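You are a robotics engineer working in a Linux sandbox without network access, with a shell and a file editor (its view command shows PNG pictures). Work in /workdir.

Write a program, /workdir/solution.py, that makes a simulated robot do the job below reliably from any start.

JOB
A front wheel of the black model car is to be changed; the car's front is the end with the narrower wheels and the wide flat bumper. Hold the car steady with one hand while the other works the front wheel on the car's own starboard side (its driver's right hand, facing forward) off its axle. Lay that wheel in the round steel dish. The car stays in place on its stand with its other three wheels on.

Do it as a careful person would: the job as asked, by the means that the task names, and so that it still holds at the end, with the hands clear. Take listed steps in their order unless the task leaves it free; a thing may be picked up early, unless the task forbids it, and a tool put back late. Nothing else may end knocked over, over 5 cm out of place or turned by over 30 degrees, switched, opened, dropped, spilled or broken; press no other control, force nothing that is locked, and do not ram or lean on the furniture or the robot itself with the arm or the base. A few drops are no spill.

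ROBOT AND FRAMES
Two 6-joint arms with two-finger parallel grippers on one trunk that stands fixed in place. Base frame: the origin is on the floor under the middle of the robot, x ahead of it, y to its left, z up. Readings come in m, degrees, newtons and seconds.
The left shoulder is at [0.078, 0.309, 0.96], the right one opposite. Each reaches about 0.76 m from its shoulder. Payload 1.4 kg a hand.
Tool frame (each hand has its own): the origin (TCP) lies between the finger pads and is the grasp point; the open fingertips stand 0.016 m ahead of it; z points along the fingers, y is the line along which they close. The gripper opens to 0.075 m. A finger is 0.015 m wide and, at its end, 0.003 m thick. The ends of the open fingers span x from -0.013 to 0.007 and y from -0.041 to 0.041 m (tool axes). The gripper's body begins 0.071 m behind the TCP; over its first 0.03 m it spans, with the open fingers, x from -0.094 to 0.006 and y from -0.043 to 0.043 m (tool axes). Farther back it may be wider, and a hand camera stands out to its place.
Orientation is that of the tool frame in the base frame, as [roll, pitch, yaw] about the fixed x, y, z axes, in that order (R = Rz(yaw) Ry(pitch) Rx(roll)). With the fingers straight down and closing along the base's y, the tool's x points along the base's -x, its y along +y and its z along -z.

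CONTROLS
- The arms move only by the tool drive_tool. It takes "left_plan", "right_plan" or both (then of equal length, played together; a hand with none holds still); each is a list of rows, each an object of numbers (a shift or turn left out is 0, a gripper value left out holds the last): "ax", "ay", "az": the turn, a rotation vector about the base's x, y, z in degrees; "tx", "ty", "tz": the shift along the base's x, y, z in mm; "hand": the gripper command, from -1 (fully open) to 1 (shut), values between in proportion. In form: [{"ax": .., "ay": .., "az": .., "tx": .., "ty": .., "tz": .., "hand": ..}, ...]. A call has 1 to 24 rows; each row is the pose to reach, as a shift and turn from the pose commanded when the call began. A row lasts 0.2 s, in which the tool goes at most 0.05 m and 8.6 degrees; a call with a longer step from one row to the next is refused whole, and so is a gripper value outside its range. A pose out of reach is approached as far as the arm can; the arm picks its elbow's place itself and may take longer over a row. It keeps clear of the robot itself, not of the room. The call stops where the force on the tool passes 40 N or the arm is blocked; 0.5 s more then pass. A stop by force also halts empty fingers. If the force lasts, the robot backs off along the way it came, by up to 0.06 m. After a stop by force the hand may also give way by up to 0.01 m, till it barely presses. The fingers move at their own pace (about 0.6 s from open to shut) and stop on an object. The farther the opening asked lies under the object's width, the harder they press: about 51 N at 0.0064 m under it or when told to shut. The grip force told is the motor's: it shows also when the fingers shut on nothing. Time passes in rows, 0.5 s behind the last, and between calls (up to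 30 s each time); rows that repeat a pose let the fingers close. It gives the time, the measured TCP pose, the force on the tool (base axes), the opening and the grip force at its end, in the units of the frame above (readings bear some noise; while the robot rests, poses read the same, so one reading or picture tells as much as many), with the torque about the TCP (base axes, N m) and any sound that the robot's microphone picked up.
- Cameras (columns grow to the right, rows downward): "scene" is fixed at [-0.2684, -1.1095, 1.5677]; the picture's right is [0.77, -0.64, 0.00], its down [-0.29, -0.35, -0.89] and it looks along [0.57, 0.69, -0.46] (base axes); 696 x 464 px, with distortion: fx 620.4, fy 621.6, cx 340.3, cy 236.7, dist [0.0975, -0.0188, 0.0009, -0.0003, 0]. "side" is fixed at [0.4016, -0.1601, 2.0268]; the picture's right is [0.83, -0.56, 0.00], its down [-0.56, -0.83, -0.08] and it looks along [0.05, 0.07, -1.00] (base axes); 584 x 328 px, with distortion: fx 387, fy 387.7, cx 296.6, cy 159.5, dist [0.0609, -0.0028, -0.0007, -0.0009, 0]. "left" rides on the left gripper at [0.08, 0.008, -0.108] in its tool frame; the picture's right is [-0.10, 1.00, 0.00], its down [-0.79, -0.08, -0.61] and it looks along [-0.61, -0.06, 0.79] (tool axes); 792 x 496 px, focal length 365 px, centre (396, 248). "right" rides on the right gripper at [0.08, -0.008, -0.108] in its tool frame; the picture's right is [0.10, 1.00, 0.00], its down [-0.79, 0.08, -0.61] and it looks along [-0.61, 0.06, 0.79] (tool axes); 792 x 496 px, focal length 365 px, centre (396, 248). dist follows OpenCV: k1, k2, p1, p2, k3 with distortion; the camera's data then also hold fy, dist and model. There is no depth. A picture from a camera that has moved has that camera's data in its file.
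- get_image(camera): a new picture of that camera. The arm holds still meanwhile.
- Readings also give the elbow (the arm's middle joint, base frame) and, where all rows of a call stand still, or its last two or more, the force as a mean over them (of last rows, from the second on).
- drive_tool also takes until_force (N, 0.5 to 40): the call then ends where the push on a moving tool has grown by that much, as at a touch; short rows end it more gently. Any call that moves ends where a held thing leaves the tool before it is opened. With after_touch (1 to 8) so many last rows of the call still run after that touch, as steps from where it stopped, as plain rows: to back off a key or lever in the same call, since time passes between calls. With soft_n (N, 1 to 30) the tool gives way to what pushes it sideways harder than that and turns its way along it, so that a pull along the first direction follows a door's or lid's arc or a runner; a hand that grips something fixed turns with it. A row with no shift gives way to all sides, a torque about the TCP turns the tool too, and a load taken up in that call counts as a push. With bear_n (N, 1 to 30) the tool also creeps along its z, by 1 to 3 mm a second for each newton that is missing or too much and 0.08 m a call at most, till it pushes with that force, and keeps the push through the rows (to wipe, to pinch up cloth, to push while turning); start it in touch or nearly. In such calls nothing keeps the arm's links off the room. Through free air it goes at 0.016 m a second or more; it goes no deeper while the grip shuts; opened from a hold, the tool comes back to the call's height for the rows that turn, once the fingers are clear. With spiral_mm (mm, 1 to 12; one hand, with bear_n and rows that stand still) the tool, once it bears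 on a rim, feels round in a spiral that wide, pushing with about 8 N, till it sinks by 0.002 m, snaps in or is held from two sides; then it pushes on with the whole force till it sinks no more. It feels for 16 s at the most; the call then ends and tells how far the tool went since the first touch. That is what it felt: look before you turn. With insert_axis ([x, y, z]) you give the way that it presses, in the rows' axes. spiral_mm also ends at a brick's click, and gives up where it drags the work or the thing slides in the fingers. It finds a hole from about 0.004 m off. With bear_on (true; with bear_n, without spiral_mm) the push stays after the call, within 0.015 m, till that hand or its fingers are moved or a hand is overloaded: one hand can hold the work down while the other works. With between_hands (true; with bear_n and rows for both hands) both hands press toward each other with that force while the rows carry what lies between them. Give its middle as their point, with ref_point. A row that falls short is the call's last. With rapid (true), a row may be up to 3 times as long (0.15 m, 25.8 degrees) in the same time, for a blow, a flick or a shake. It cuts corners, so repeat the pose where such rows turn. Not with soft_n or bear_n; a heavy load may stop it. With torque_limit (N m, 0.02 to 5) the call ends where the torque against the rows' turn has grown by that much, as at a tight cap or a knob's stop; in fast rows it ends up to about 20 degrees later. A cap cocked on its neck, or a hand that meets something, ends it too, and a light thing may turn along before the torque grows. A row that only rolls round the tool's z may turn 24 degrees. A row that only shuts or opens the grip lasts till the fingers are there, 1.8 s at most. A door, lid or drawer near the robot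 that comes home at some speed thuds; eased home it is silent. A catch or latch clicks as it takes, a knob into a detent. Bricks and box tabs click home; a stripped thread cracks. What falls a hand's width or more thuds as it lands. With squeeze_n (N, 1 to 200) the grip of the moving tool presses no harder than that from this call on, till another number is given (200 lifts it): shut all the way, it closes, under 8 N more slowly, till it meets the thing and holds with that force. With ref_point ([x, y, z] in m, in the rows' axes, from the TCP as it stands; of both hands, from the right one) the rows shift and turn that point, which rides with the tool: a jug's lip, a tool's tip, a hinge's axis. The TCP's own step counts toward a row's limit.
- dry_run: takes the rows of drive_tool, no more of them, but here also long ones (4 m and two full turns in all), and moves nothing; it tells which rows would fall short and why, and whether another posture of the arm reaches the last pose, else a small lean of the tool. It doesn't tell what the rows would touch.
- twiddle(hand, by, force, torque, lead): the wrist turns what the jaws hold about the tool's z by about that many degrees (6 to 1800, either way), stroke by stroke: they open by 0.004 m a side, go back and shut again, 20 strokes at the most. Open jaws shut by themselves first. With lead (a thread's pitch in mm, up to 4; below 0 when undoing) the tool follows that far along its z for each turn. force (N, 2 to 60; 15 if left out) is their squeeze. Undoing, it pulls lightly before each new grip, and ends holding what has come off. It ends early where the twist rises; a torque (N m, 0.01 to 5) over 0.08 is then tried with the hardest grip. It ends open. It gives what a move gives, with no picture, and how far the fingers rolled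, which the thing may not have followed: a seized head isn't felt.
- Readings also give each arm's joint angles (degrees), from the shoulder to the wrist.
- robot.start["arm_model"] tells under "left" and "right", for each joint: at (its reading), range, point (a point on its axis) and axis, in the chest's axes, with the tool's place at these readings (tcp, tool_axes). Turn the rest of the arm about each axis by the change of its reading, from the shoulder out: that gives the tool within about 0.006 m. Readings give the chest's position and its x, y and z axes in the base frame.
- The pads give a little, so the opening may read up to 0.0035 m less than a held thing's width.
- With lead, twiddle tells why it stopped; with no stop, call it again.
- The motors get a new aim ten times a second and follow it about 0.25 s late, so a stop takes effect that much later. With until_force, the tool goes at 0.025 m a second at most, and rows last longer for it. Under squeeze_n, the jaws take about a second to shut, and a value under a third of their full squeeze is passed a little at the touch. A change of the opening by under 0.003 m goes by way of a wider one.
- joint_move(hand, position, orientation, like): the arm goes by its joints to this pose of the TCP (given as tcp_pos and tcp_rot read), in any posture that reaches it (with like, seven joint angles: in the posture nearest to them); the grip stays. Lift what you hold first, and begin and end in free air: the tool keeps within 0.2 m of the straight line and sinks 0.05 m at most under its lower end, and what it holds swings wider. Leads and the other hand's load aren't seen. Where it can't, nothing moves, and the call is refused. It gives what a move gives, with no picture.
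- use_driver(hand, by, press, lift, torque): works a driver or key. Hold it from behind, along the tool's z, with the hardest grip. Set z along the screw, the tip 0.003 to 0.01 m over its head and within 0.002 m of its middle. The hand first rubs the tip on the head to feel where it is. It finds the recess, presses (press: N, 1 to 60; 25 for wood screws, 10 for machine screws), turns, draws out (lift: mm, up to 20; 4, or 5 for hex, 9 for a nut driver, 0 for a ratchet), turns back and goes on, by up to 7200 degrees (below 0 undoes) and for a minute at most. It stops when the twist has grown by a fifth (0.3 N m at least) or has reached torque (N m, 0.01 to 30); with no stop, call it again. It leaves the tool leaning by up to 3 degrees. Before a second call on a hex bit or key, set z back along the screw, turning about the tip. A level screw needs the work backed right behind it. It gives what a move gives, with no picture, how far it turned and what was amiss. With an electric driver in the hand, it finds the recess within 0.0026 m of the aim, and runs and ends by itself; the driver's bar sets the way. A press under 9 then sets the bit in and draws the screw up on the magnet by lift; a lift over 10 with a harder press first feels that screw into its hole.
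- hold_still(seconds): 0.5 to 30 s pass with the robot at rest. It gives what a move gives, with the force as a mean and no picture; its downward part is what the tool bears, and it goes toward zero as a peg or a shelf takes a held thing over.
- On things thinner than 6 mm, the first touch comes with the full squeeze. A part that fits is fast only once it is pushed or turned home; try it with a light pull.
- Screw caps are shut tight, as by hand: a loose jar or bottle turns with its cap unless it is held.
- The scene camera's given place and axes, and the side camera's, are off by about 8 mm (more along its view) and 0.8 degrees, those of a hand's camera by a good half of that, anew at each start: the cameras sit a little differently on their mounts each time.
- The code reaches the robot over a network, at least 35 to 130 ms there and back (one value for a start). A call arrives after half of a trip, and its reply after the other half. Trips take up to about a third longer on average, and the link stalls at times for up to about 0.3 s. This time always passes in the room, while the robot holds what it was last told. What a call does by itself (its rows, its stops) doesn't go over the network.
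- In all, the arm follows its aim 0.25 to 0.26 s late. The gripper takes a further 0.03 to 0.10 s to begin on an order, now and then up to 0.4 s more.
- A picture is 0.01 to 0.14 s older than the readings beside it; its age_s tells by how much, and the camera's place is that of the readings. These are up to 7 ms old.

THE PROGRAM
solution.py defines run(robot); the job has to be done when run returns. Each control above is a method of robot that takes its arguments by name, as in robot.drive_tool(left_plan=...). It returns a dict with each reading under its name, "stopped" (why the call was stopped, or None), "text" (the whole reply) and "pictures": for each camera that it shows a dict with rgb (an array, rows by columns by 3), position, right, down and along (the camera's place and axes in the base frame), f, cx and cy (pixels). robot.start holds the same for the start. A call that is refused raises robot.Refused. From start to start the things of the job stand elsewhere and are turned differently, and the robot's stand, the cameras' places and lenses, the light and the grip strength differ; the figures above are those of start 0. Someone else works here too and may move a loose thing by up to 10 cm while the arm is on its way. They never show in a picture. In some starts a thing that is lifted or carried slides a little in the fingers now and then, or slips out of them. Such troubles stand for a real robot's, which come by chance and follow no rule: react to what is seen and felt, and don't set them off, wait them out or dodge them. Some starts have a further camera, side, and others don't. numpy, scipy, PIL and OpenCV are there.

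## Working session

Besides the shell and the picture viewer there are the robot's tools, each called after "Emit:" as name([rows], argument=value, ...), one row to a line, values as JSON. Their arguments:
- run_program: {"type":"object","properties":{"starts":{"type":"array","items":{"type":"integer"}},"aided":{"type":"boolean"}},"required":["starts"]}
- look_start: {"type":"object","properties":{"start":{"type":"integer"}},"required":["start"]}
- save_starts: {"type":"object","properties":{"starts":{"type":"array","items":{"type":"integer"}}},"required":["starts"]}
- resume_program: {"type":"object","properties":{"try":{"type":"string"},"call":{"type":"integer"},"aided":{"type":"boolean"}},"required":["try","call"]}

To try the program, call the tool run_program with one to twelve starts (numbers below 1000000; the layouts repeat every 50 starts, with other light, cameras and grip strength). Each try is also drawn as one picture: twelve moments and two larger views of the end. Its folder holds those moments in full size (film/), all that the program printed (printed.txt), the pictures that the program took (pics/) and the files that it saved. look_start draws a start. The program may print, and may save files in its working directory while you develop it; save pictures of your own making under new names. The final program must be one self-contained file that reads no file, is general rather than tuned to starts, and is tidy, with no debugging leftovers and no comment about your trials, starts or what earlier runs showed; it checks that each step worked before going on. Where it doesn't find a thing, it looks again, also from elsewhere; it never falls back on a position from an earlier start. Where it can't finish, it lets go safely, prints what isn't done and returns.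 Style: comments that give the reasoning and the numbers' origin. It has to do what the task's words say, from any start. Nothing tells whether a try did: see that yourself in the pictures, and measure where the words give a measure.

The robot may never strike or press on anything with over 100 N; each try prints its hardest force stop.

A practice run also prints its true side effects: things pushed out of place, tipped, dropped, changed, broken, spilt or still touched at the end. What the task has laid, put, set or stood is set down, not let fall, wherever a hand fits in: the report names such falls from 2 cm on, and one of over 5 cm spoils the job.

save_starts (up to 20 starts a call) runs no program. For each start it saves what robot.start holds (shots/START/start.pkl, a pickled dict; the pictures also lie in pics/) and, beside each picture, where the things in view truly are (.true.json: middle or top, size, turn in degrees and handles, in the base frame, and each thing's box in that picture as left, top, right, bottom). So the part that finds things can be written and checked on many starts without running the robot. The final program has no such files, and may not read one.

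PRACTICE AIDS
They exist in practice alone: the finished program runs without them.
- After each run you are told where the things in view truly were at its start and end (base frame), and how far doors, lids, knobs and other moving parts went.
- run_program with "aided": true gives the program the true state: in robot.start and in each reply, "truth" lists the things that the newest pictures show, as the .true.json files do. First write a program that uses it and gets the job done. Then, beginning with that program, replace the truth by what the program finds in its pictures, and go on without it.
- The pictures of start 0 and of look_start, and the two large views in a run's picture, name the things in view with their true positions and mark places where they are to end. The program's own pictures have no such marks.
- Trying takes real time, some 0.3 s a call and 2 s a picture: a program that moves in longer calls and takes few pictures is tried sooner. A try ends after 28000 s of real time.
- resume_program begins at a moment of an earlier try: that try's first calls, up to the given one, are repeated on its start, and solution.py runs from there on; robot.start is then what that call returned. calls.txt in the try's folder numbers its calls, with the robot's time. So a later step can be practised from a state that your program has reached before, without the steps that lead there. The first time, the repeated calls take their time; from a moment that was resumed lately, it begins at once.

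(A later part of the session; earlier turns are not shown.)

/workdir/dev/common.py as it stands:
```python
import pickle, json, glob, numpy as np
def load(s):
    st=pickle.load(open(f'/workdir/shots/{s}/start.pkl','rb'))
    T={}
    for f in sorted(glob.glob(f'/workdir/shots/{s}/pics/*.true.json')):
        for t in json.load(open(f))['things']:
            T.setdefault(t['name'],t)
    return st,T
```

View /workdir/pics/grid_scene0.png

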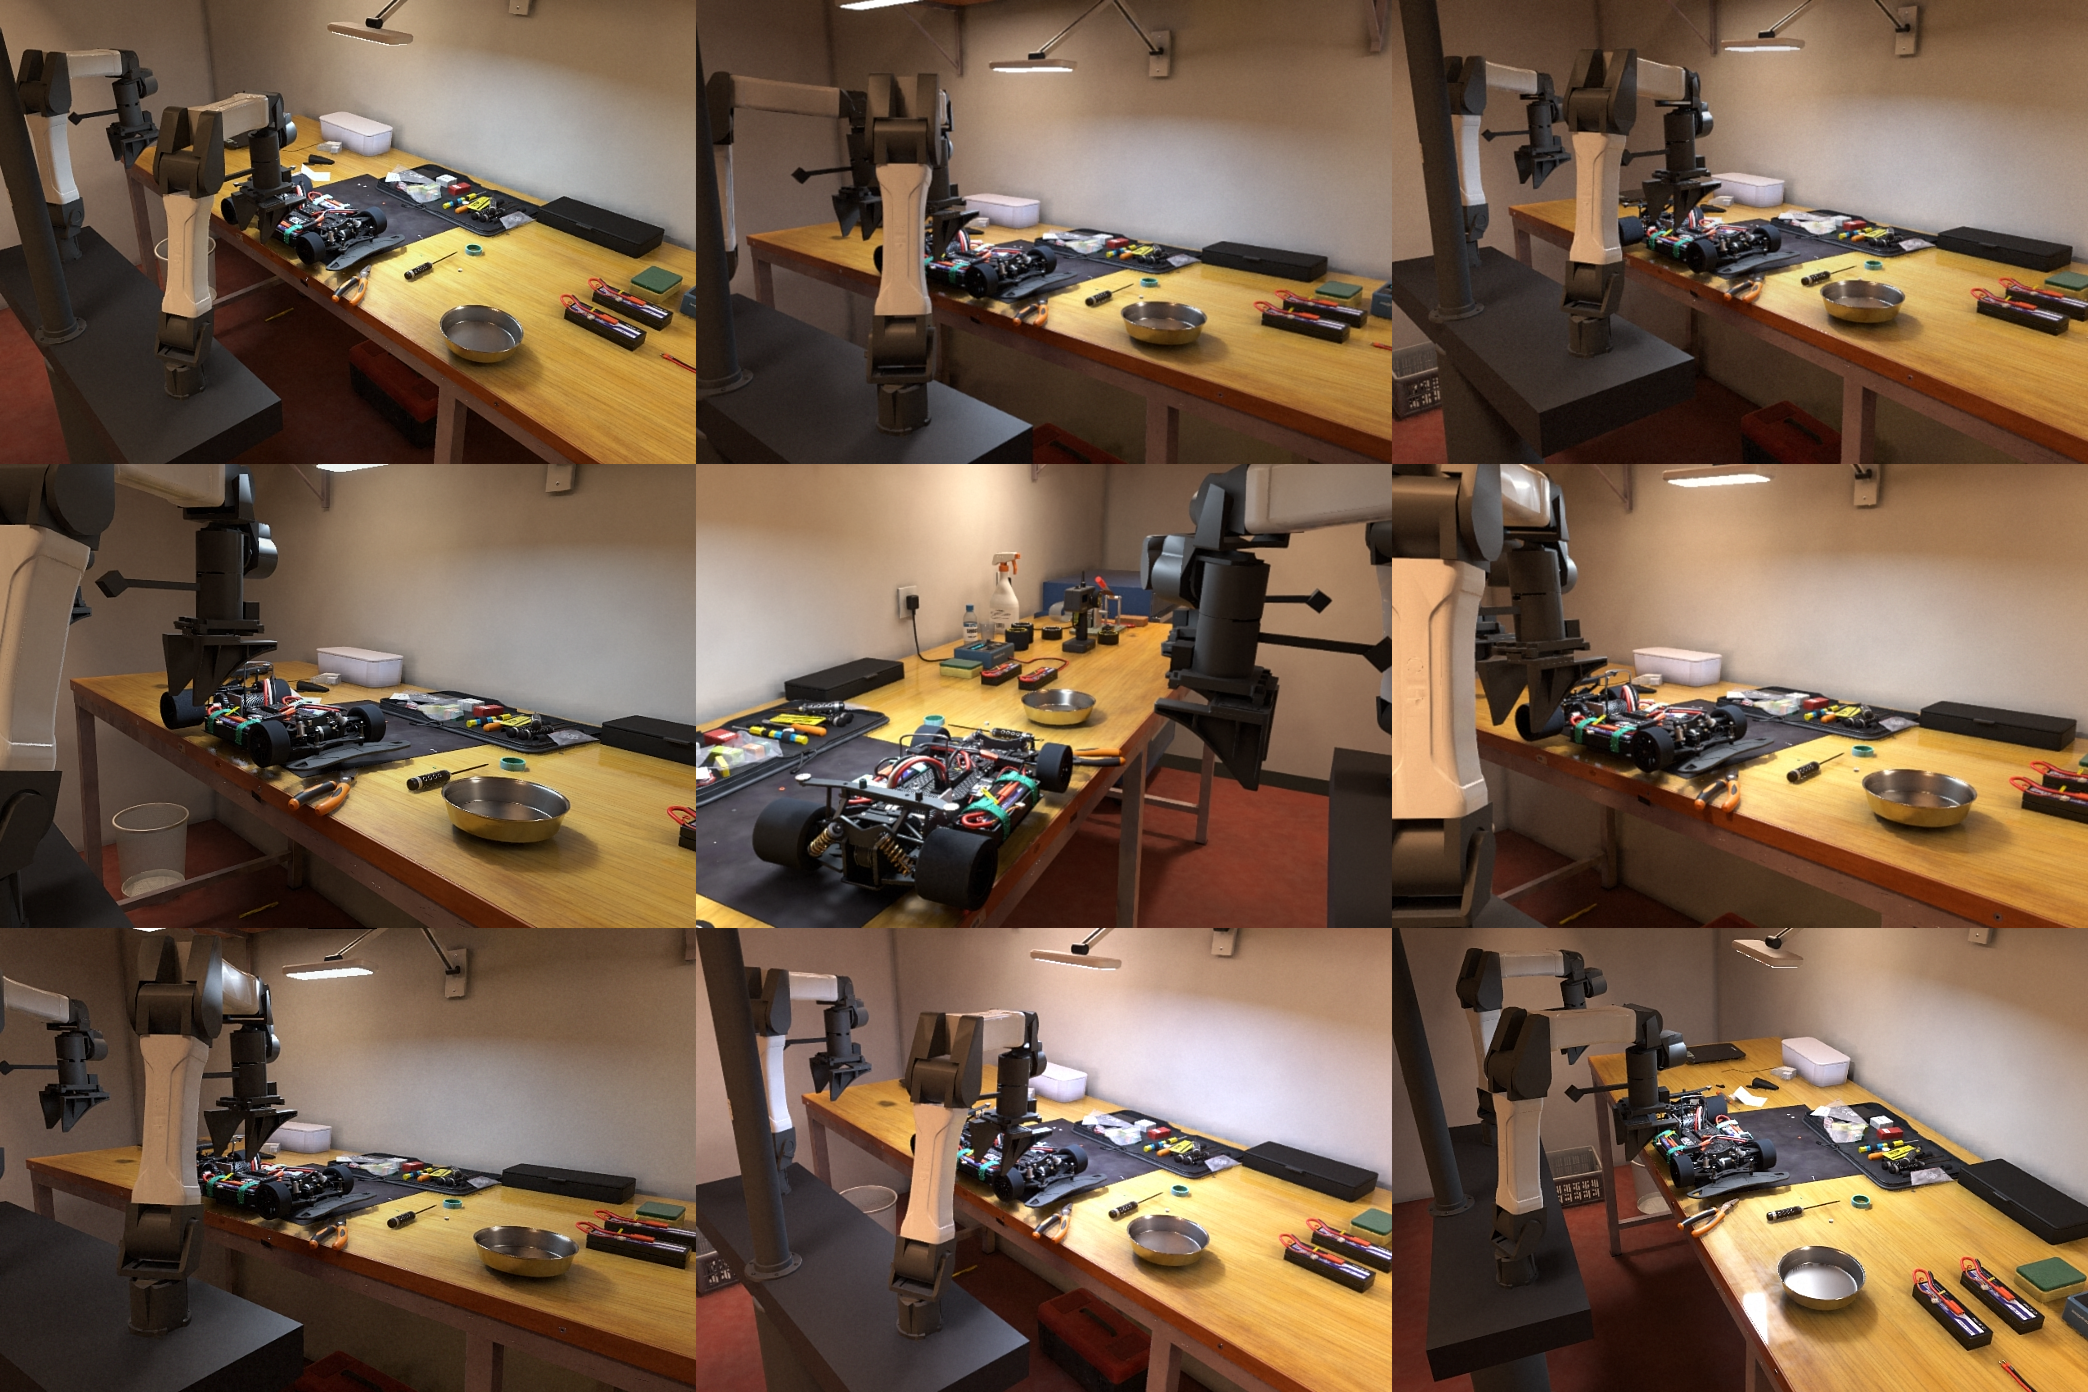

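View /workdir/pics/grid_side0.png

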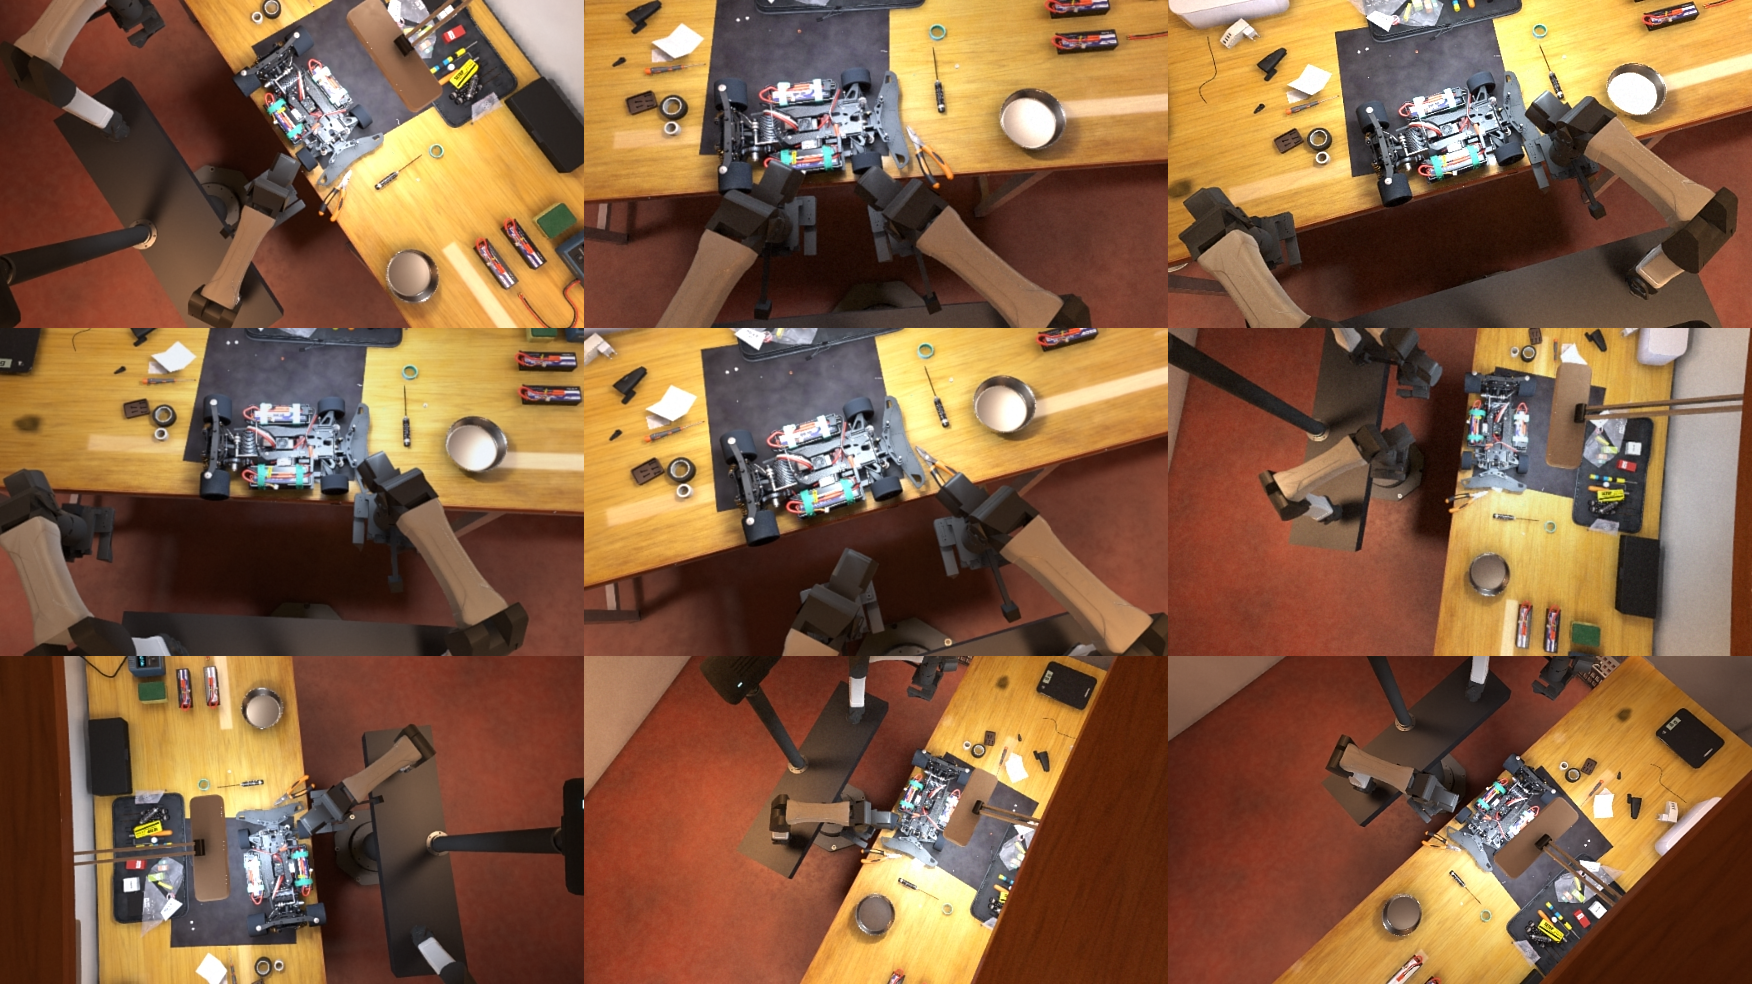

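```bash
cd /workdir/dev && cat > kin.py <<'E'
import numpy as np
from scipy.spatial.transform import Rotation as Rot
from scipy.optimize import least_squares
from common import load
M=load(0)[0]['arm_model']
CH=np.array([0,0,0.96])
def fk(side,q,M=M,pts=False):
    m=M[side]; R=np.eye(3); t=np.zeros(3); P=[]
    for i in range(7):
        a=np.array(m['axis'][i]); p=np.array(m['point'][i])
        P.append(R@p+t+CH)
        if not a.any(): continue
        Ri=Rot.from_rotvec(a/np.linalg.norm(a)*np.radians(q[i]-m['at'][i])).as_matrix()
        t=t+R@(p-Ri@p); R=R@Ri
    pos=R@np.array(m['tcp'])+t+CH; Rt=R@np.array(m['tool_axes']).T
    return (pos,Rt,np.array(P)) if pts else (pos,Rt)
IDX=[0,1,3,4,5,6]
def ik(side,pos,R,q0=None):
    m=M[side]; q=np.array(m['at'] if q0 is None else q0,float); rg=np.array(m['range'])[IDX]
    def f(x):
        q[IDX]=x; p,Rr=fk(side,q)
        return np.r_[(p-pos)*1000,np.degrees(Rot.from_matrix(Rr@R.T).as_rotvec())*3]
    r=least_squares(f,q[IDX].copy(),bounds=(rg[:,0],rg[:,1]))
    e=f(r.x)
    return q.copy(),np.linalg.norm(e[:3]),np.linalg.norm(e[3:])/3
DOWN=np.diag([-1.,1,-1])
def ori(pitch,yaw=0,roll=0):
    # pitch: fingers lean from straight down toward +x
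    return Rot.from_euler('z',yaw,degrees=True).as_matrix()@Rot.from_euler('y',-pitch,degrees=True).as_matrix()@DOWN@Rot.from_euler('z',roll,degrees=True).as_matrix()
if __name__=='__main__':
    np.set_printoptions(precision=1,suppress=True)
    for w in [(0.428,-0.097),(0.428,0.003),(0.528,-0.097),(0.528,0.003)]:
        for pitch in [0,30,45,60,75,90]:
            for back in [0,0.06]:
                q,e,r=ik('right',np.array([w[0]-back,w[1],0.896]),ori(pitch,3.5))
                print(w,pitch,back,q,round(e,1),round(r,1))
    for d in [(0.474,-0.369),(0.697,-0.356),(0.679,-0.482),(0.49,-0.535)]:
        for pitch in [-45,-30,-15,0]:
            q,e,r=ik('right',np.array([d[0],d[1],0.875]),ori(pitch,-10))
            print('dish',d,pitch,q,round(e,1),round(r,1))
E
python3 kin.py
```

```text
(0.428, -0.097) 0 0 [26.5 45.5  0.  60.3 74.3 90.  23. ] 0.0 0.0
(0.428, -0.097) 0 0.06 [30.3 32.   0.  82.6 65.4 90.  26.8] 0.0 0.0
(0.428, -0.097) 30 0 [ 31.8  19.4   0.  103.1  30.6 103.7  25. ] 0.0 0.0
(0.428, -0.097) 30 0.06 [ 37.3   9.5   0.  115.6  29.3 106.1  30.1] 0.0 0.0
(0.428, -0.097) 45 0 [ 35.1  11.6   0.  120.    8.  111.7  23.5] 0.0 0.0
(0.428, -0.097) 45 0.06 [ 41.7   2.2   0.  130.2   9.5 116.   29.1] 0.0 0.0
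(0.428, -0.097) 60 0 [ 38.5   8.7   0.  134.8 -18.3 119.8  19.3] 0.0 0.0
(0.428, -0.097) 60 0.06 [ 46.4  -0.5   0.  143.9 -15.1 126.1  24.9] 0.0 0.0
(0.428, -0.097) 75 0 [ 41.5  14.    0.  146.4 -51.6 126.5  11.4] 0.0 0.0
(0.428, -0.097) 75 0.06 [ 50.6   6.1   0.  155.6 -50.2 135.1  15.6] 0.0 0.0
(0.428, -0.097) 90 0 [ 43.6  28.5   0.  151.2 -88.  130.3   1.1] 1.4 1.3
(0.428, -0.097) 90 0.06 [ 53.5  22.3   0.  160.2 -88.  140.3   3.4] 3.0 2.9
(0.428, 0.003) 0 0 [36.5 63.8  0.  26.4 88.  89.9 33.2] 3.6 1.8
(0.428, 0.003) 0 0.06 [41.  47.3  0.  57.2 75.6 90.  37.5] 0.0 0.0
(0.428, 0.003) 30 0 [ 42.9  33.    0.   82.5  40.4 108.5  35.4] 0.0 0.0
(0.428, 0.003) 30 0.06 [ 48.8  24.4   0.   95.5  38.1 110.8  41.2] 0.0 0.0
(0.428, 0.003) 45 0 [ 46.6  25.2   0.  100.6  18.1 118.9  33.5] 0.0 0.0
(0.428, 0.003) 45 0.06 [ 53.3  18.    0.  110.2  19.  122.7  40. ] 0.0 0.0
(0.428, 0.003) 60 0 [ 50.2  21.9   0.  115.6  -7.4 129.1  28. ] 0.0 0.0
(0.428, 0.003) 60 0.06 [ 57.8  15.5   0.  123.4  -4.2 134.7  34.8] 0.0 0.0
(0.428, 0.003) 75 0 [ 53.3  25.    0.  127.4 -39.8 137.5  17. ] 0.0 0.0
(0.428, 0.003) 75 0.06 [ 61.6  19.3   0.  134.8 -37.2 145.1  22.6] 0.0 0.0
(0.428, 0.003) 90 0 [ 55.4  37.1   0.  132.7 -79.8 141.9   0. ] 0.0 0.0
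(0.428, 0.003) 90 0.06 [ 64.1  34.2   0.  140.3 -84.5 150.6   0. ] 0.0 0.0
(0.528, -0.097) 0 0 [21.8 69.6  0.  15.2 88.  89.9 18.8] 16.1 7.2
(0.528, -0.097) 0 0.06 [24.5 59.7  0.  34.2 86.1 90.  21. ] 0.0 0.0
(0.528, -0.097) 30 0 [ 25.3  38.4   0.   74.4  39.  100.7  19.1] 0.0 0.0
(0.528, -0.097) 30 0.06 [ 28.9  26.5   0.   93.1  32.9 102.4  22.3] 0.0 0.0
(0.528, -0.097) 45 0 [ 27.4  28.4   0.   97.   12.2 106.6  17.4] 0.0 0.0
(0.528, -0.097) 45 0.06 [ 31.6  18.1   0.  111.7   8.8 109.4  20.7] 0.0 0.0
(0.528, -0.097) 60 0 [ 29.5  24.2   0.  114.3 -15.8 112.3  13.7] 0.0 0.0
(0.528, -0.097) 60 0.06 [ 34.3  14.8   0.  127.3 -18.2 116.4  16.6] 0.0 0.0
(0.528, -0.097) 75 0 [ 31.3  26.9   0.  126.6 -46.6 116.8   7.8] 0.0 0.0
(0.528, -0.097) 75 0.06 [ 36.8  19.1   0.  139.1 -50.4 122.    9.7] 0.0 0.0
(0.528, -0.097) 90 0 [ 32.6  37.4   0.  132.  -79.4 119.1   0. ] 0.0 0.0
(0.528, -0.097) 90 0.06 [ 38.5  32.9   0.  144.3 -87.1 125.1   0. ] 0.0 0.0
(0.528, 0.003) 0 0 [30.7 71.   0.  13.7 81.4 89.7 28.5] 30.5 14.0
(0.528, 0.003) 0 0.06 [34.  68.7  0.  17.  88.  89.8 31.1] 13.7 6.3
(0.528, 0.003) 30 0 [ 35.4  54.3   0.   46.2  53.4 105.3  28.3] 0.0 0.0
(0.528, 0.003) 30 0.06 [ 39.6  40.    0.   71.3  43.7 107.1  32.3] 0.0 0.0
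(0.528, 0.003) 45 0 [ 38.   40.6   0.   76.7  23.3 113.6  25.9] 0.0 0.0
(0.528, 0.003) 45 0.06 [ 42.8  30.8   0.   92.4  19.2 116.6  30. ] 0.0 0.0
(0.528, 0.003) 60 0 [ 40.5  34.9   0.   96.2  -5.2 121.4  20.6] 0.0 0.0
(0.528, 0.003) 60 0.06 [ 45.9  26.7   0.  108.8  -7.5 125.7  24.6] 0.0 0.0
(0.528, 0.003) 75 0 [ 42.7  36.1   0.  109.4 -36.4 127.6  11.9] 0.0 0.0
(0.528, 0.003) 75 0.06 [ 48.6  29.2   0.  121.  -39.4 133.2  14.6] 0.0 0.0
(0.528, 0.003) 90 0 [ 44.1  44.4   0.  115.1 -69.5 130.6   0. ] 0.0 0.0
(0.528, 0.003) 90 0.06 [ 50.4  39.7   0.  126.3 -76.  136.9   0. ] 0.0 0.0
dish (0.474, -0.369) -45 [-9.6 59.3  0.  51.6 88.  89.6  0.4] 48.6 26.1
dish (0.474, -0.369) -30 [-9.6 59.3  0.  47.4 88.  89.8  0.4] 28.4 15.3
dish (0.474, -0.369) -15 [-9.6 59.6  0.  43.  88.  89.9  0.4] 8.3 4.4
dish (0.474, -0.369) 0 [-9.5 46.9  0.  62.6 70.5 90.   0.5] 0.0 0.0
dish (0.697, -0.356) -45 [-6.7 75.6  0.  13.7 79.9 85.1  7.6] 121.0 55.7
dish (0.697, -0.356) -30 [-6.2 75.2  0.  13.7 74.9 87.1  6.3] 98.6 46.1
dish (0.697, -0.356) -15 [-5.7 74.9  0.  13.7 70.  88.6  5.5] 76.9 36.3
dish (0.697, -0.356) 0 [-5.4 74.8  0.  13.7 65.1 90.   5. ] 55.7 26.4
dish (0.679, -0.482) -45 [-14.3  75.8   0.   13.7  78.8  96.4  -9.9] 122.2 56.5
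dish (0.679, -0.482) -30 [-15.   75.3   0.   13.7  73.9  93.7  -8.2] 100.1 47.0
dish (0.679, -0.482) -15 [-15.5  75.    0.   13.7  69.   91.7  -7.2] 78.6 37.2
dish (0.679, -0.482) 0 [-15.9  75.    0.   13.7  64.1  90.   -6.5] 57.5 27.2
dish (0.49, -0.535) -45 [-23.   66.5   0.   36.1  88.  103.9 -17.9] 62.3 33.4
dish (0.49, -0.535) -30 [-24.4  67.1   0.   30.9  88.   99.  -16.9] 44.7 23.1
dish (0.49, -0.535) -15 [-25.7  68.2   0.   25.3  88.   94.6 -16.8] 26.2 13.0
dish (0.49, -0.535) 0 [-27.1  70.1   0.   18.7  88.   90.1 -17.3] 6.8 3.2
```

```bash
cd /workdir && cat > dev/base.py <<'E'
import pickle
import numpy as np
from scipy.spatial.transform import Rotation as Rot

DOWN = np.diag([-1.0, 1.0, -1.0])
def ori(pitch, yaw=0.0, roll=0.0):
    return (Rot.from_euler('z', yaw, degrees=True) * Rot.from_euler('y', -pitch, degrees=True)).as_matrix() @ DOWN @ Rot.from_euler('z', roll, degrees=True).as_matrix()

class Rig:
    def __init__(s, robot):
        s.robot = robot; s.last = robot.start; s.log = []
        s.cmd = {h: s.pose(h) for h in ('left', 'right')}
        s.T = {}
        s.note(robot.start, 'start')
    def note(s, r, tag):
        if 'left_tcp_pos' in r: s.last = r
        tr = r.get('truth')
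        if tr:
            for t in (tr['things'] if isinstance(tr, dict) else tr): s.T[t['name']] = t
        s.log.append((tag, r))
    def pose(s, h):
        return np.array(s.last[h + '_tcp_pos']), Rot.from_euler('xyz', s.last[h + '_tcp_rot'], degrees=True).as_matrix()
    def rows(s, h, p, R, n):
        p0, R0 = s.cmd[h]
        rv = Rot.from_matrix(R @ R0.T).as_rotvec(degrees=True); d = (p - p0) * 1000
        return [dict(zip(('tx', 'ty', 'tz', 'ax', 'ay', 'az'), map(float, np.r_[d, rv] * (i + 1) / n))) for i in range(n)]
    def move(s, h, p, R=None, step=0.03, hand=None, hold=0, tag='', **kw):
        p = np.array(p, float); p0, R0 = s.cmd[h]
        R = R0 if R is None else R
        ang = np.degrees(Rot.from_matrix(R @ R0.T).magnitude())
        n = int(min(24 - hold, max(1, np.ceil(np.linalg.norm(p - p0) / step), np.ceil(ang / 6))))
        rows = s.rows(h, p, R, n); rows += [dict(rows[-1]) for _ in range(hold)]
        if hand is not None:
            for r in rows: r['hand'] = hand
        r = s.robot.drive_tool(**{h + '_plan': rows}, **kw)
        s.cmd[h] = (p, R); s.note(r, tag)
        q, Q = s.pose(h)
        print(tag, h, 't', r['t'], 'pos', q, 'err', np.round((q - p) * 1000, 1), np.round(Rot.from_matrix(Q @ R.T).as_rotvec(degrees=True), 1), 'F', r[h + '_contact_force'], 'T', r[h + '_torque'], 'w', r[h + '_width'], r[h+'_gripper_force'], r['stopped'], list(r.get('pictures', {})))
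        return r
    def look(s, cam, tag=''):
        r = s.robot.get_image(camera=cam); s.note(r, 'look ' + tag); return r['pictures'][cam]
    def save(s):
        pickle.dump(s.log, open('log.pkl', 'wb'))
E
cat dev/base.py - > solution.py <<'E'

def run(robot):
    g = Rig(robot)
    w = np.array(g.T['front wheel']['centre'])
    a = np.array([1, 0.06, 0]); a /= np.linalg.norm(a)
    r=g.move('right', w - a * 0.12 + [0, 0, 0.10], ori(0, 3.5)); print(r['text']); g.look('right'); print(g.log[-1][1]['text'], list(g.log[-1][1]))
    g.move('right', w - a * 0.10 + [0, 0, 0.03], ori(30, 3.5)); g.look('right')
    g.move('right', w - a * 0.08 + [0, 0, 0.0], ori(55, 3.5)); g.look('right')
    g.move('right', w - a * 0.05 + [0, 0, 0.0], ori(55, 3.5)); g.look('right')
    g.move('right', w - a * 0.05 + [0, 0, 0.0], ori(70, 3.5)); g.look('right')
    g.move('right', w - a * 0.05 + [0, 0, 0.0], ori(85, 3.5)); g.look('right')
    g.look('scene'); g.look('side')
    g.move('left', w + [0.0, 0.17, 0.16], ori(0, 0)); g.look('left')
    g.move('left', w + [0.05, 0.17, 0.16], ori(10, -30)); g.look('left')
    g.move('left', w + [0.09, 0.17, 0.16], ori(0, -90)); g.look('left')
    g.move('left', w + [0.09, 0.10, 0.16], ori(10, -90)); g.look('left')
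    g.move('left', w + [-0.08, 0.17, 0.16], ori(20, 0)); g.look('left')
    g.move('left', w + [-0.08, 0.17, 0.06], ori(40, 0)); g.look('left')
    g.look('scene'); g.look('side')
    g.save()
E
```

```text
(no output)
```

Emit:
run_program(starts=[20], aided=true)

```text
start 20: the program ran to its end; ended at 20 s after 28 calls; force stops 0; side effects: none; picture: runs/004_start20/film.png
truly, at the start (base frame, m): model car middle [0.534, 0.069, 0.936], turned -90.0 degrees; right front axle middle [0.422, -0.047, 0.896], turned to -0.0 degrees (shut 0.0, open 360.0); steel parts dish middle [0.518, -0.363, 0.871], turned -111.0 degrees; right rear battery strap middle [0.443, 0.133, 0.896], turned -90.0 degrees; pack A connector middle [0.443, 0.084, 0.907], turned to -0.0 degrees (shut 0.0, open 40.0); front wheel middle [0.428, -0.047, 0.896], turned -86.0 degrees; right rear axle middle [0.408, 0.244, 0.901], turned to -0.0 degrees (shut 0.0, open 360.0); rear wheel middle [0.412, 0.244, 0.901], turned -86.0 degrees; right battery plug middle [0.444, 0.06, 0.907], turned 3.0 degrees; battery pack middle [0.438, 0.098, 0.9], turned -87.0 degrees; pliers middle [0.446, -0.177, 0.857], turned -153.0 degrees; body clip middle [0.481, -0.096, 0.914], turned -65.0 degrees; pinion gear middle [0.473, 0.168, 0.91], turned to -0.0 degrees (shut 0.0, open 360.0); red battery lead middle [0.444, 0.029, 0.908]; right front battery strap middle [0.449, 0.04, 0.895], turned -90.0 degrees; right body post middle [0.485, -0.095, 0.909], turned to -0.0 degrees (shut -90.0, open 90.0)
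truly, at the end (base frame, m): model car middle [0.534, 0.069, 0.936], turned -90.0 degrees; right front axle middle [0.422, -0.047, 0.896], turned to -0.0 degrees (shut 0.0, open 360.0); steel parts dish middle [0.518, -0.363, 0.871], turned -111.0 degrees; front wheel middle [0.428, -0.047, 0.896], turned -86.0 degrees; right steering knuckle middle [0.434, -0.047, 0.896], turned to 0.0 degrees (shut -14.0, open 14.0); body clip middle [0.481, -0.096, 0.914], turned -65.0 degrees; red battery lead middle [0.444, 0.029, 0.908]; black battery lead middle [0.45, 0.029, 0.909]; right body post middle [0.485, -0.095, 0.909], turned to -0.0 degrees (shut -90.0, open 90.0); right front battery strap middle [0.449, 0.04, 0.895], turned -90.0 degrees; right battery plug middle [0.444, 0.06, 0.907], turned 3.0 degrees; pliers middle [0.446, -0.177, 0.857], turned -153.0 degrees; pack A connector middle [0.443, 0.084, 0.907], turned to -0.0 degrees (shut 0.0, open 40.0); battery pack middle [0.438, 0.098, 0.9], turned -87.0 degrees; pliers handle middle [0.439, -0.208, 0.858], turned to 0.0 degrees (shut 0.0, open 32.0); car stand middle [0.522, 0.068, 0.863], turned -90.0 degrees
truly, parts that move: right front axle turns from 0 (shut) to 360 (open) degrees: -0 at the start, -0 to -0 on the way, -0 at the end; pack A connector turns from 0 (shut) to 40 (open) degrees: -0 at the start, -0 to -0 on the way, -0 at the end; right rear axle turns from 0 (shut) to 360 (open) degrees: -0 at the start, -0 to -0 on the way, -0 at the end; pinion gear turns from 0 (shut) to 360 (open) degrees: -0 at the start, -0 to -0 on the way, -0 at the end; right body post turns from -90 (shut) to 90 (open) degrees: -0 at the start, -0 to -0 on the way, -0 at the end; car power switch slides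 from 0 (shut) to 4 (open) mm: 0 at the start, 0 to 0 on the way, 0 at the end; pliers handle turns from 0 (shut) to 32 (open) degrees: 0 at the start, 0 to 0 on the way, 0 at the end; right steering knuckle turns from -14 (shut) to 14 (open) degrees: 0 at the start, 0 to 0 on the way, 0 at the end
982] err [-0.4 -1.8  2.2] [ 0.3 -0.1  0.1] F [-5.6, -6.2, -3.8] T [0.04, -0.07, 0.07] w 0.0751 0.0 None []
t: 1.2
left_tcp_pos: [0.3001, 0.145, 1.015]
left_tcp_rot: [179.5, -0.3, 179.8]
left_contact_force: [0.3, 0.5, -0.5]
left_torque: [0.03, -0.01, -0.03]
left_width: 0.0751
left_gripper_force: 0.1
left_joint angles: [28.8, 12.3, 0.0, 83.1, 85.1, 90.3, 28.6]
left_elbow: [0.1272, 0.263, 1.2181]
right_tcp_pos: [0.3078, -0.056, 0.9982]
right_tcp_rot: [179.7, 0.1, -176.4]
right_contact_force: [-5.6, -6.2, -3.8]
right_torque: [0.04, -0.07, 0.07]
right_width: 0.0751
right_gripper_force: 0.0
right_joint angles: [40.1, 25.1, 0.0, 69.7, 85.0, 89.8, 36.5]
right_elbow: [0.1609, -0.2149, 1.1991]
right joints allow a turn about the tool's z of: [80.0, -160.0]
chest position: [0.0002, 0.0, 0.9599]
chest axes: [[1.0, 0.0, 0.0], [0.0, 1.0, 0.0], [0.0, 0.0, 1.0]]
taken ['stopped', 'text', 'taken', 'truth', 'pictures']
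 right t 3.1 pos [ 0.3285 -0.0531  0.9239] err [ 0.3 -0.1 -2.1] [-0.1  0.9 -0.2] F [4.8, 4.1, 1.2] T [-0.01, 0.08, 0.03] w 0.0751 0.1 None []
 right t 4.7 pos [ 0.3494 -0.0504  0.8958] err [ 1.3  1.4 -0.2] [ 0.1  0.4 -0.2] F [1.8, 2.2, 1.9] T [0.03, 0.14, 0.01] w 0.0751 0.0 None []
 right t 5.6 pos [ 0.375  -0.0517  0.8957] err [-3.1 -1.7 -0.3] [-0.4  0.1 -0.3] F [-3.6, -4.3, 1.4] T [-0.05, -0.02, -0.1] w 0.0751 0.0 None []
 right t 6.9 pos [ 0.3792 -0.0481  0.8997] err [1.1 1.9 3.7] [0.8 0.  0.2] F [0.8, 0.7, 3.4] T [0.0, 0.1, 0.05] w 0.0751 0.1 None []
 right t 8.1 pos [ 0.3796 -0.0483  0.8995] err [1.5 1.7 3.5] [ 0.7 -0.   0.2] F [-0.7, -1.8, 4.7] T [-0.03, 0.06, 0.05] w 0.0751 0.0 None []
 left t 9.3 pos [0.3232 0.1408 1.0223] err [-104.8   17.8  -33.7] [ 0.2 -0.2  0. ] F [-5.4, 0.3, -3.0] T [0.0, 0.03, 0.08] w 0.0751 0.1 None []
 left t 11.2 pos [0.3716 0.1413 1.0214] err [-106.4   18.3  -34.6] [ 0.5  0.1 -0.1] F [-4.8, 2.5, -2.6] T [0.07, 0.01, 0.09] w 0.0751 0.1 None []
 left t 13.2 pos [0.398  0.1434 1.02  ] err [-120.    20.4  -36. ] [-4.  -2.8 24.8] F [-4.4, 3.4, -2.8] T [-0.01, -0.03, 0.04] w 0.0751 0.1 None []
 left t 14.5 pos [0.396  0.0756 1.0199] err [-122.    22.6  -36.1] [-3.3  1.8 24.3] F [-10.2, 6.8, -6.4] T [0.03, -0.04, -0.05] w 0.0751 0.1 None []
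 left t 18.5 pos [0.229  0.14   1.0197] err [-119.    17.   -36.3] [-6.1 -3.9 23.6] F [0.4, 0.4, -1.0] T [-0.01, -0.01, -0.05] w 0.0751 0.0 None []
 left t 19.9 pos [0.2279 0.141  0.9207] err [-120.1   18.   -35.3] [-13.7  -3.5  20.2] F [0.0, -3.2, 2.3] T [0.07, 0.06, 0.02] w 0.0751 0.0 None []
```

```bash
cd /workdir && ls runs/004_start20 runs/004_start20/pics && cat runs/004_start20/calls.txt | cut -c1-200 | head -30; python3 -c "
import pickle
L=pickle.load(open('runs/004_start20/log.pkl','rb'))
print(L[15][1]['text']); print(list(L[15][1])); print(L[2][1]['taken']); print(L[2][1]['truth'][:2])
"
```

```text
runs/004_start20:
calls.txt
film
film.png
log.pkl
pics
printed.txt
solution.py

runs/004_start20/pics:
000_left.json
000_left.png
000_right.json
000_right.png
000_scene.json
000_scene.png
000_side.json
000_side.png
002_right.json
002_right.png
004_right.json
004_right.png
006_right.json
006_right.png
009_right.json
009_right.png
011_right.json
011_right.png
013_right.json
013_right.png
014_scene.json
014_scene.png
015_side.json
015_side.png
017_left.json
017_left.png
019_left.json
019_left.png
021_left.json
021_left.png
024_left.json
024_left.png
027_left.json
027_left.png
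029_left.json
029_left.png
030_scene.json
030_scene.png
031_side.json
031_side.png
1 1.2 s drive_tool
2 1.3 s get_image
3 3.1 s drive_tool
4 3.1 s get_image
5 4.7 s drive_tool
6 4.8 s get_image
7 5.6 s drive_tool
8 5.7 s get_image
9 6.9 s drive_tool
10 6.9 s get_image
11 8.1 s drive_tool
12 8.2 s get_image
13 8.3 s get_image
14 8.3 s get_image
15 9.3 s drive_tool
16 9.4 s get_image
17 11.2 s drive_tool
18 11.2 s get_image
19 13.2 s drive_tool
20 13.3 s get_image
21 14.5 s drive_tool
22 14.6 s get_image
23 18.5 s drive_tool
24 18.5 s get_image
25 19.9 s drive_tool
26 20.0 s get_image
27 20.1 s get_image
28 20.1 s get_image
t: 9.3
left_tcp_pos: [0.3232, 0.1408, 1.0223]
left_tcp_rot: [179.8, 0.2, -180.0]
left_contact_force: [-5.4, 0.3, -3.0]
left_torque: [0.0, 0.03, 0.08]
left_width: 0.0751
left_gripper_force: 0.1
left_joint angles: [27.5, 17.3, 0.0, 74.9, 87.7, 90.3, 27.5]
left_elbow: [0.147, 0.254, 1.212]
left hand out of reach, approached as far as the arm can: row 2 (row 2: joint 4 at its end (1 is at the shoulder); short by 0.029 m and 0.0 degrees)
right_tcp_pos: [0.3796, -0.0484, 0.8994]
right_tcp_rot: [172.2, 85.0, 176.0]
right_contact_force: [0.5, -0.1, 0.5]
right_torque: [0.04, 0.03, 0.0]
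right_width: 0.0751
right_gripper_force: 0.1
right_joint angles: [56.6, 22.9, 0.0, 149.5, -74.2, 142.6, 7.2]
right_elbow: [0.1271, -0.198, 1.2029]
left joints allow a turn about the tool's z of: [150.0, -90.0]
chest position: [0.0002, 0.0, 0.9599]
chest axes: [[1.0, 0.0, 0.0], [0.0, 1.0, 0.0], [0.0, 0.0, 1.0]]
['stopped', 'text', 't', 'left_tcp_pos', 'left_tcp_rot', 'left_contact_force', 'left_torque', 'left_width', 'left_gripper_force', 'left_joint angles', 'left_elbow', 'left hand out of reach, approached as far as the arm can', 'right_tcp_pos', 'right_tcp_rot', 'right_contact_force', 'right_torque', 'right_width', 'right_gripper_force', 'right_joint angles', 'right_elbow', "left joints allow a turn about the tool's z of", 'chest position', 'chest axes', 'truth', 'pictures']

[{'name': 'model car', 'centre': [0.534, 0.069, 0.936], 'size': [0.428, 0.252, 0.122], 'yaw': -90.0, 'tilt': 0, 'foot_top_z': [0.875, 0.997]}, {'name': 'right front axle', 'centre': [0.422, -0.047, 0.896], 'moves': 'turns', 'axis': [-1.0, -0.06, 0.0], 'pivot': [0.422, -0.048, 0.896], 'now': -0.0, 'shut_open': [0.0, 360.0]}]
```

View /workdir/runs/004_start20/film.png

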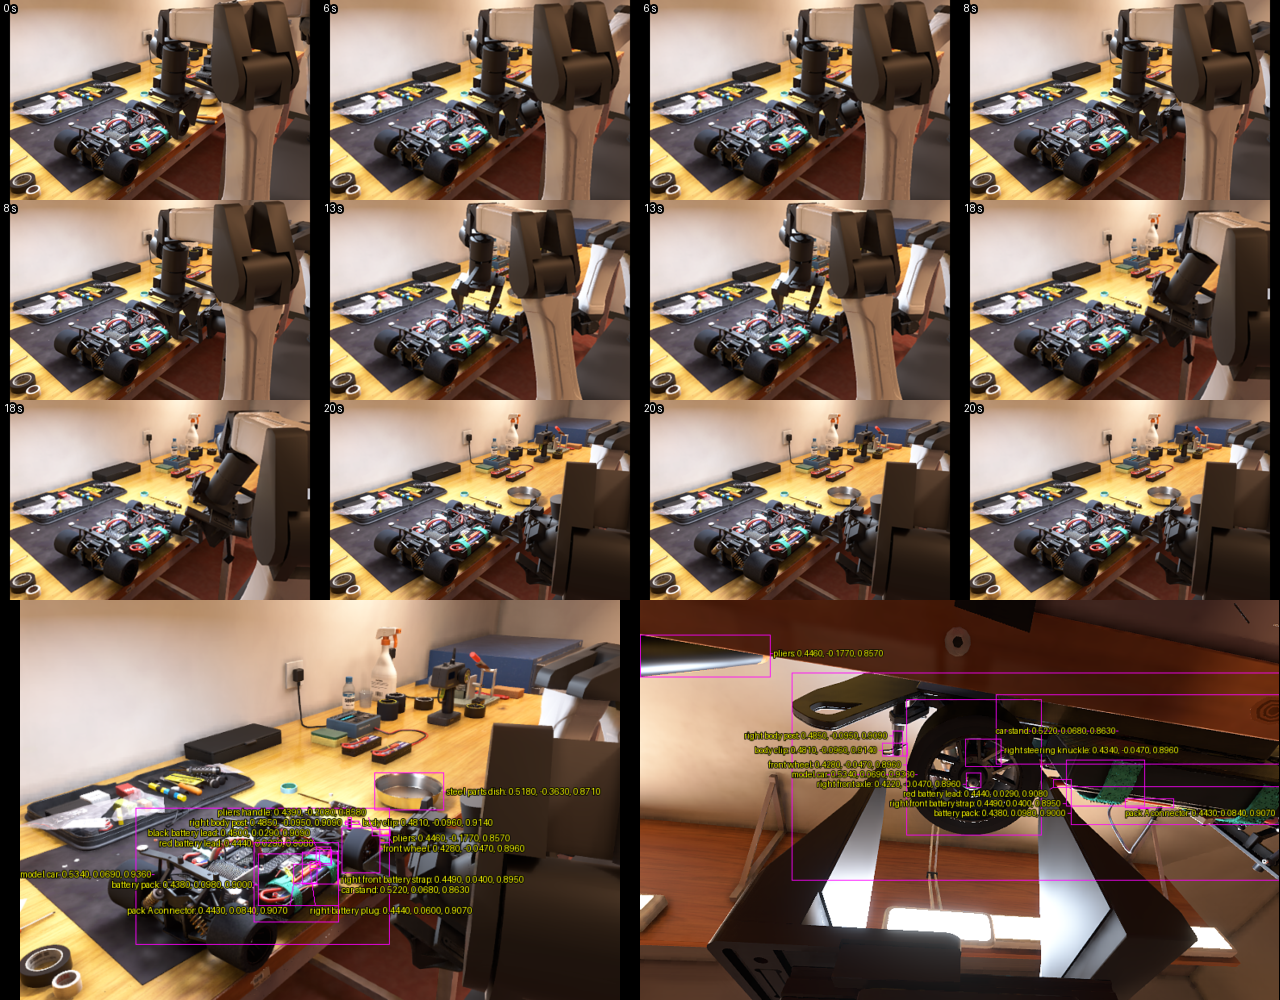

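```bash
cd /workdir && cat > dev/mont.py <<'E'
import sys,cv2,numpy as np
out=sys.argv[1]; cols=int(sys.argv[2]); sc=float(sys.argv[3]); fs=sys.argv[4:]
ims=[cv2.imread(f) for f in fs]
h=max(i.shape[0] for i in ims); w=max(i.shape[1] for i in ims)
T=[]
for f,i in zip(fs,ims):
    t=np.zeros((h,w,3),np.uint8); t[:i.shape[0],:i.shape[1]]=i
    t=cv2.resize(t,None,fx=sc,fy=sc,interpolation=cv2.INTER_AREA)
    p=f.split('/'); cv2.putText(t,(p[-3] if len(p)>2 else '')+' '+p[-1],(4,14),0,0.45,(0,255,255),1); T.append(t)
while len(T)%cols: T.append(np.zeros_like(T[0]))
cv2.imwrite(out,np.vstack([np.hstack(T[k:k+cols]) for k in range(0,len(T),cols)]))
E
R=runs/004_start20/pics; python3 dev/mont.py pics/m1.png 2 1 $R/002_right.png $R/004_right.png $R/006_right.png $R/009_right.png $R/011_right.png $R/013_right.png;  python3 dev/mont.py pics/m2.png 2 1 $R/017_left.png $R/019_left.png $R/021_left.png $R/024_left.png
```

```text
(no output)
```

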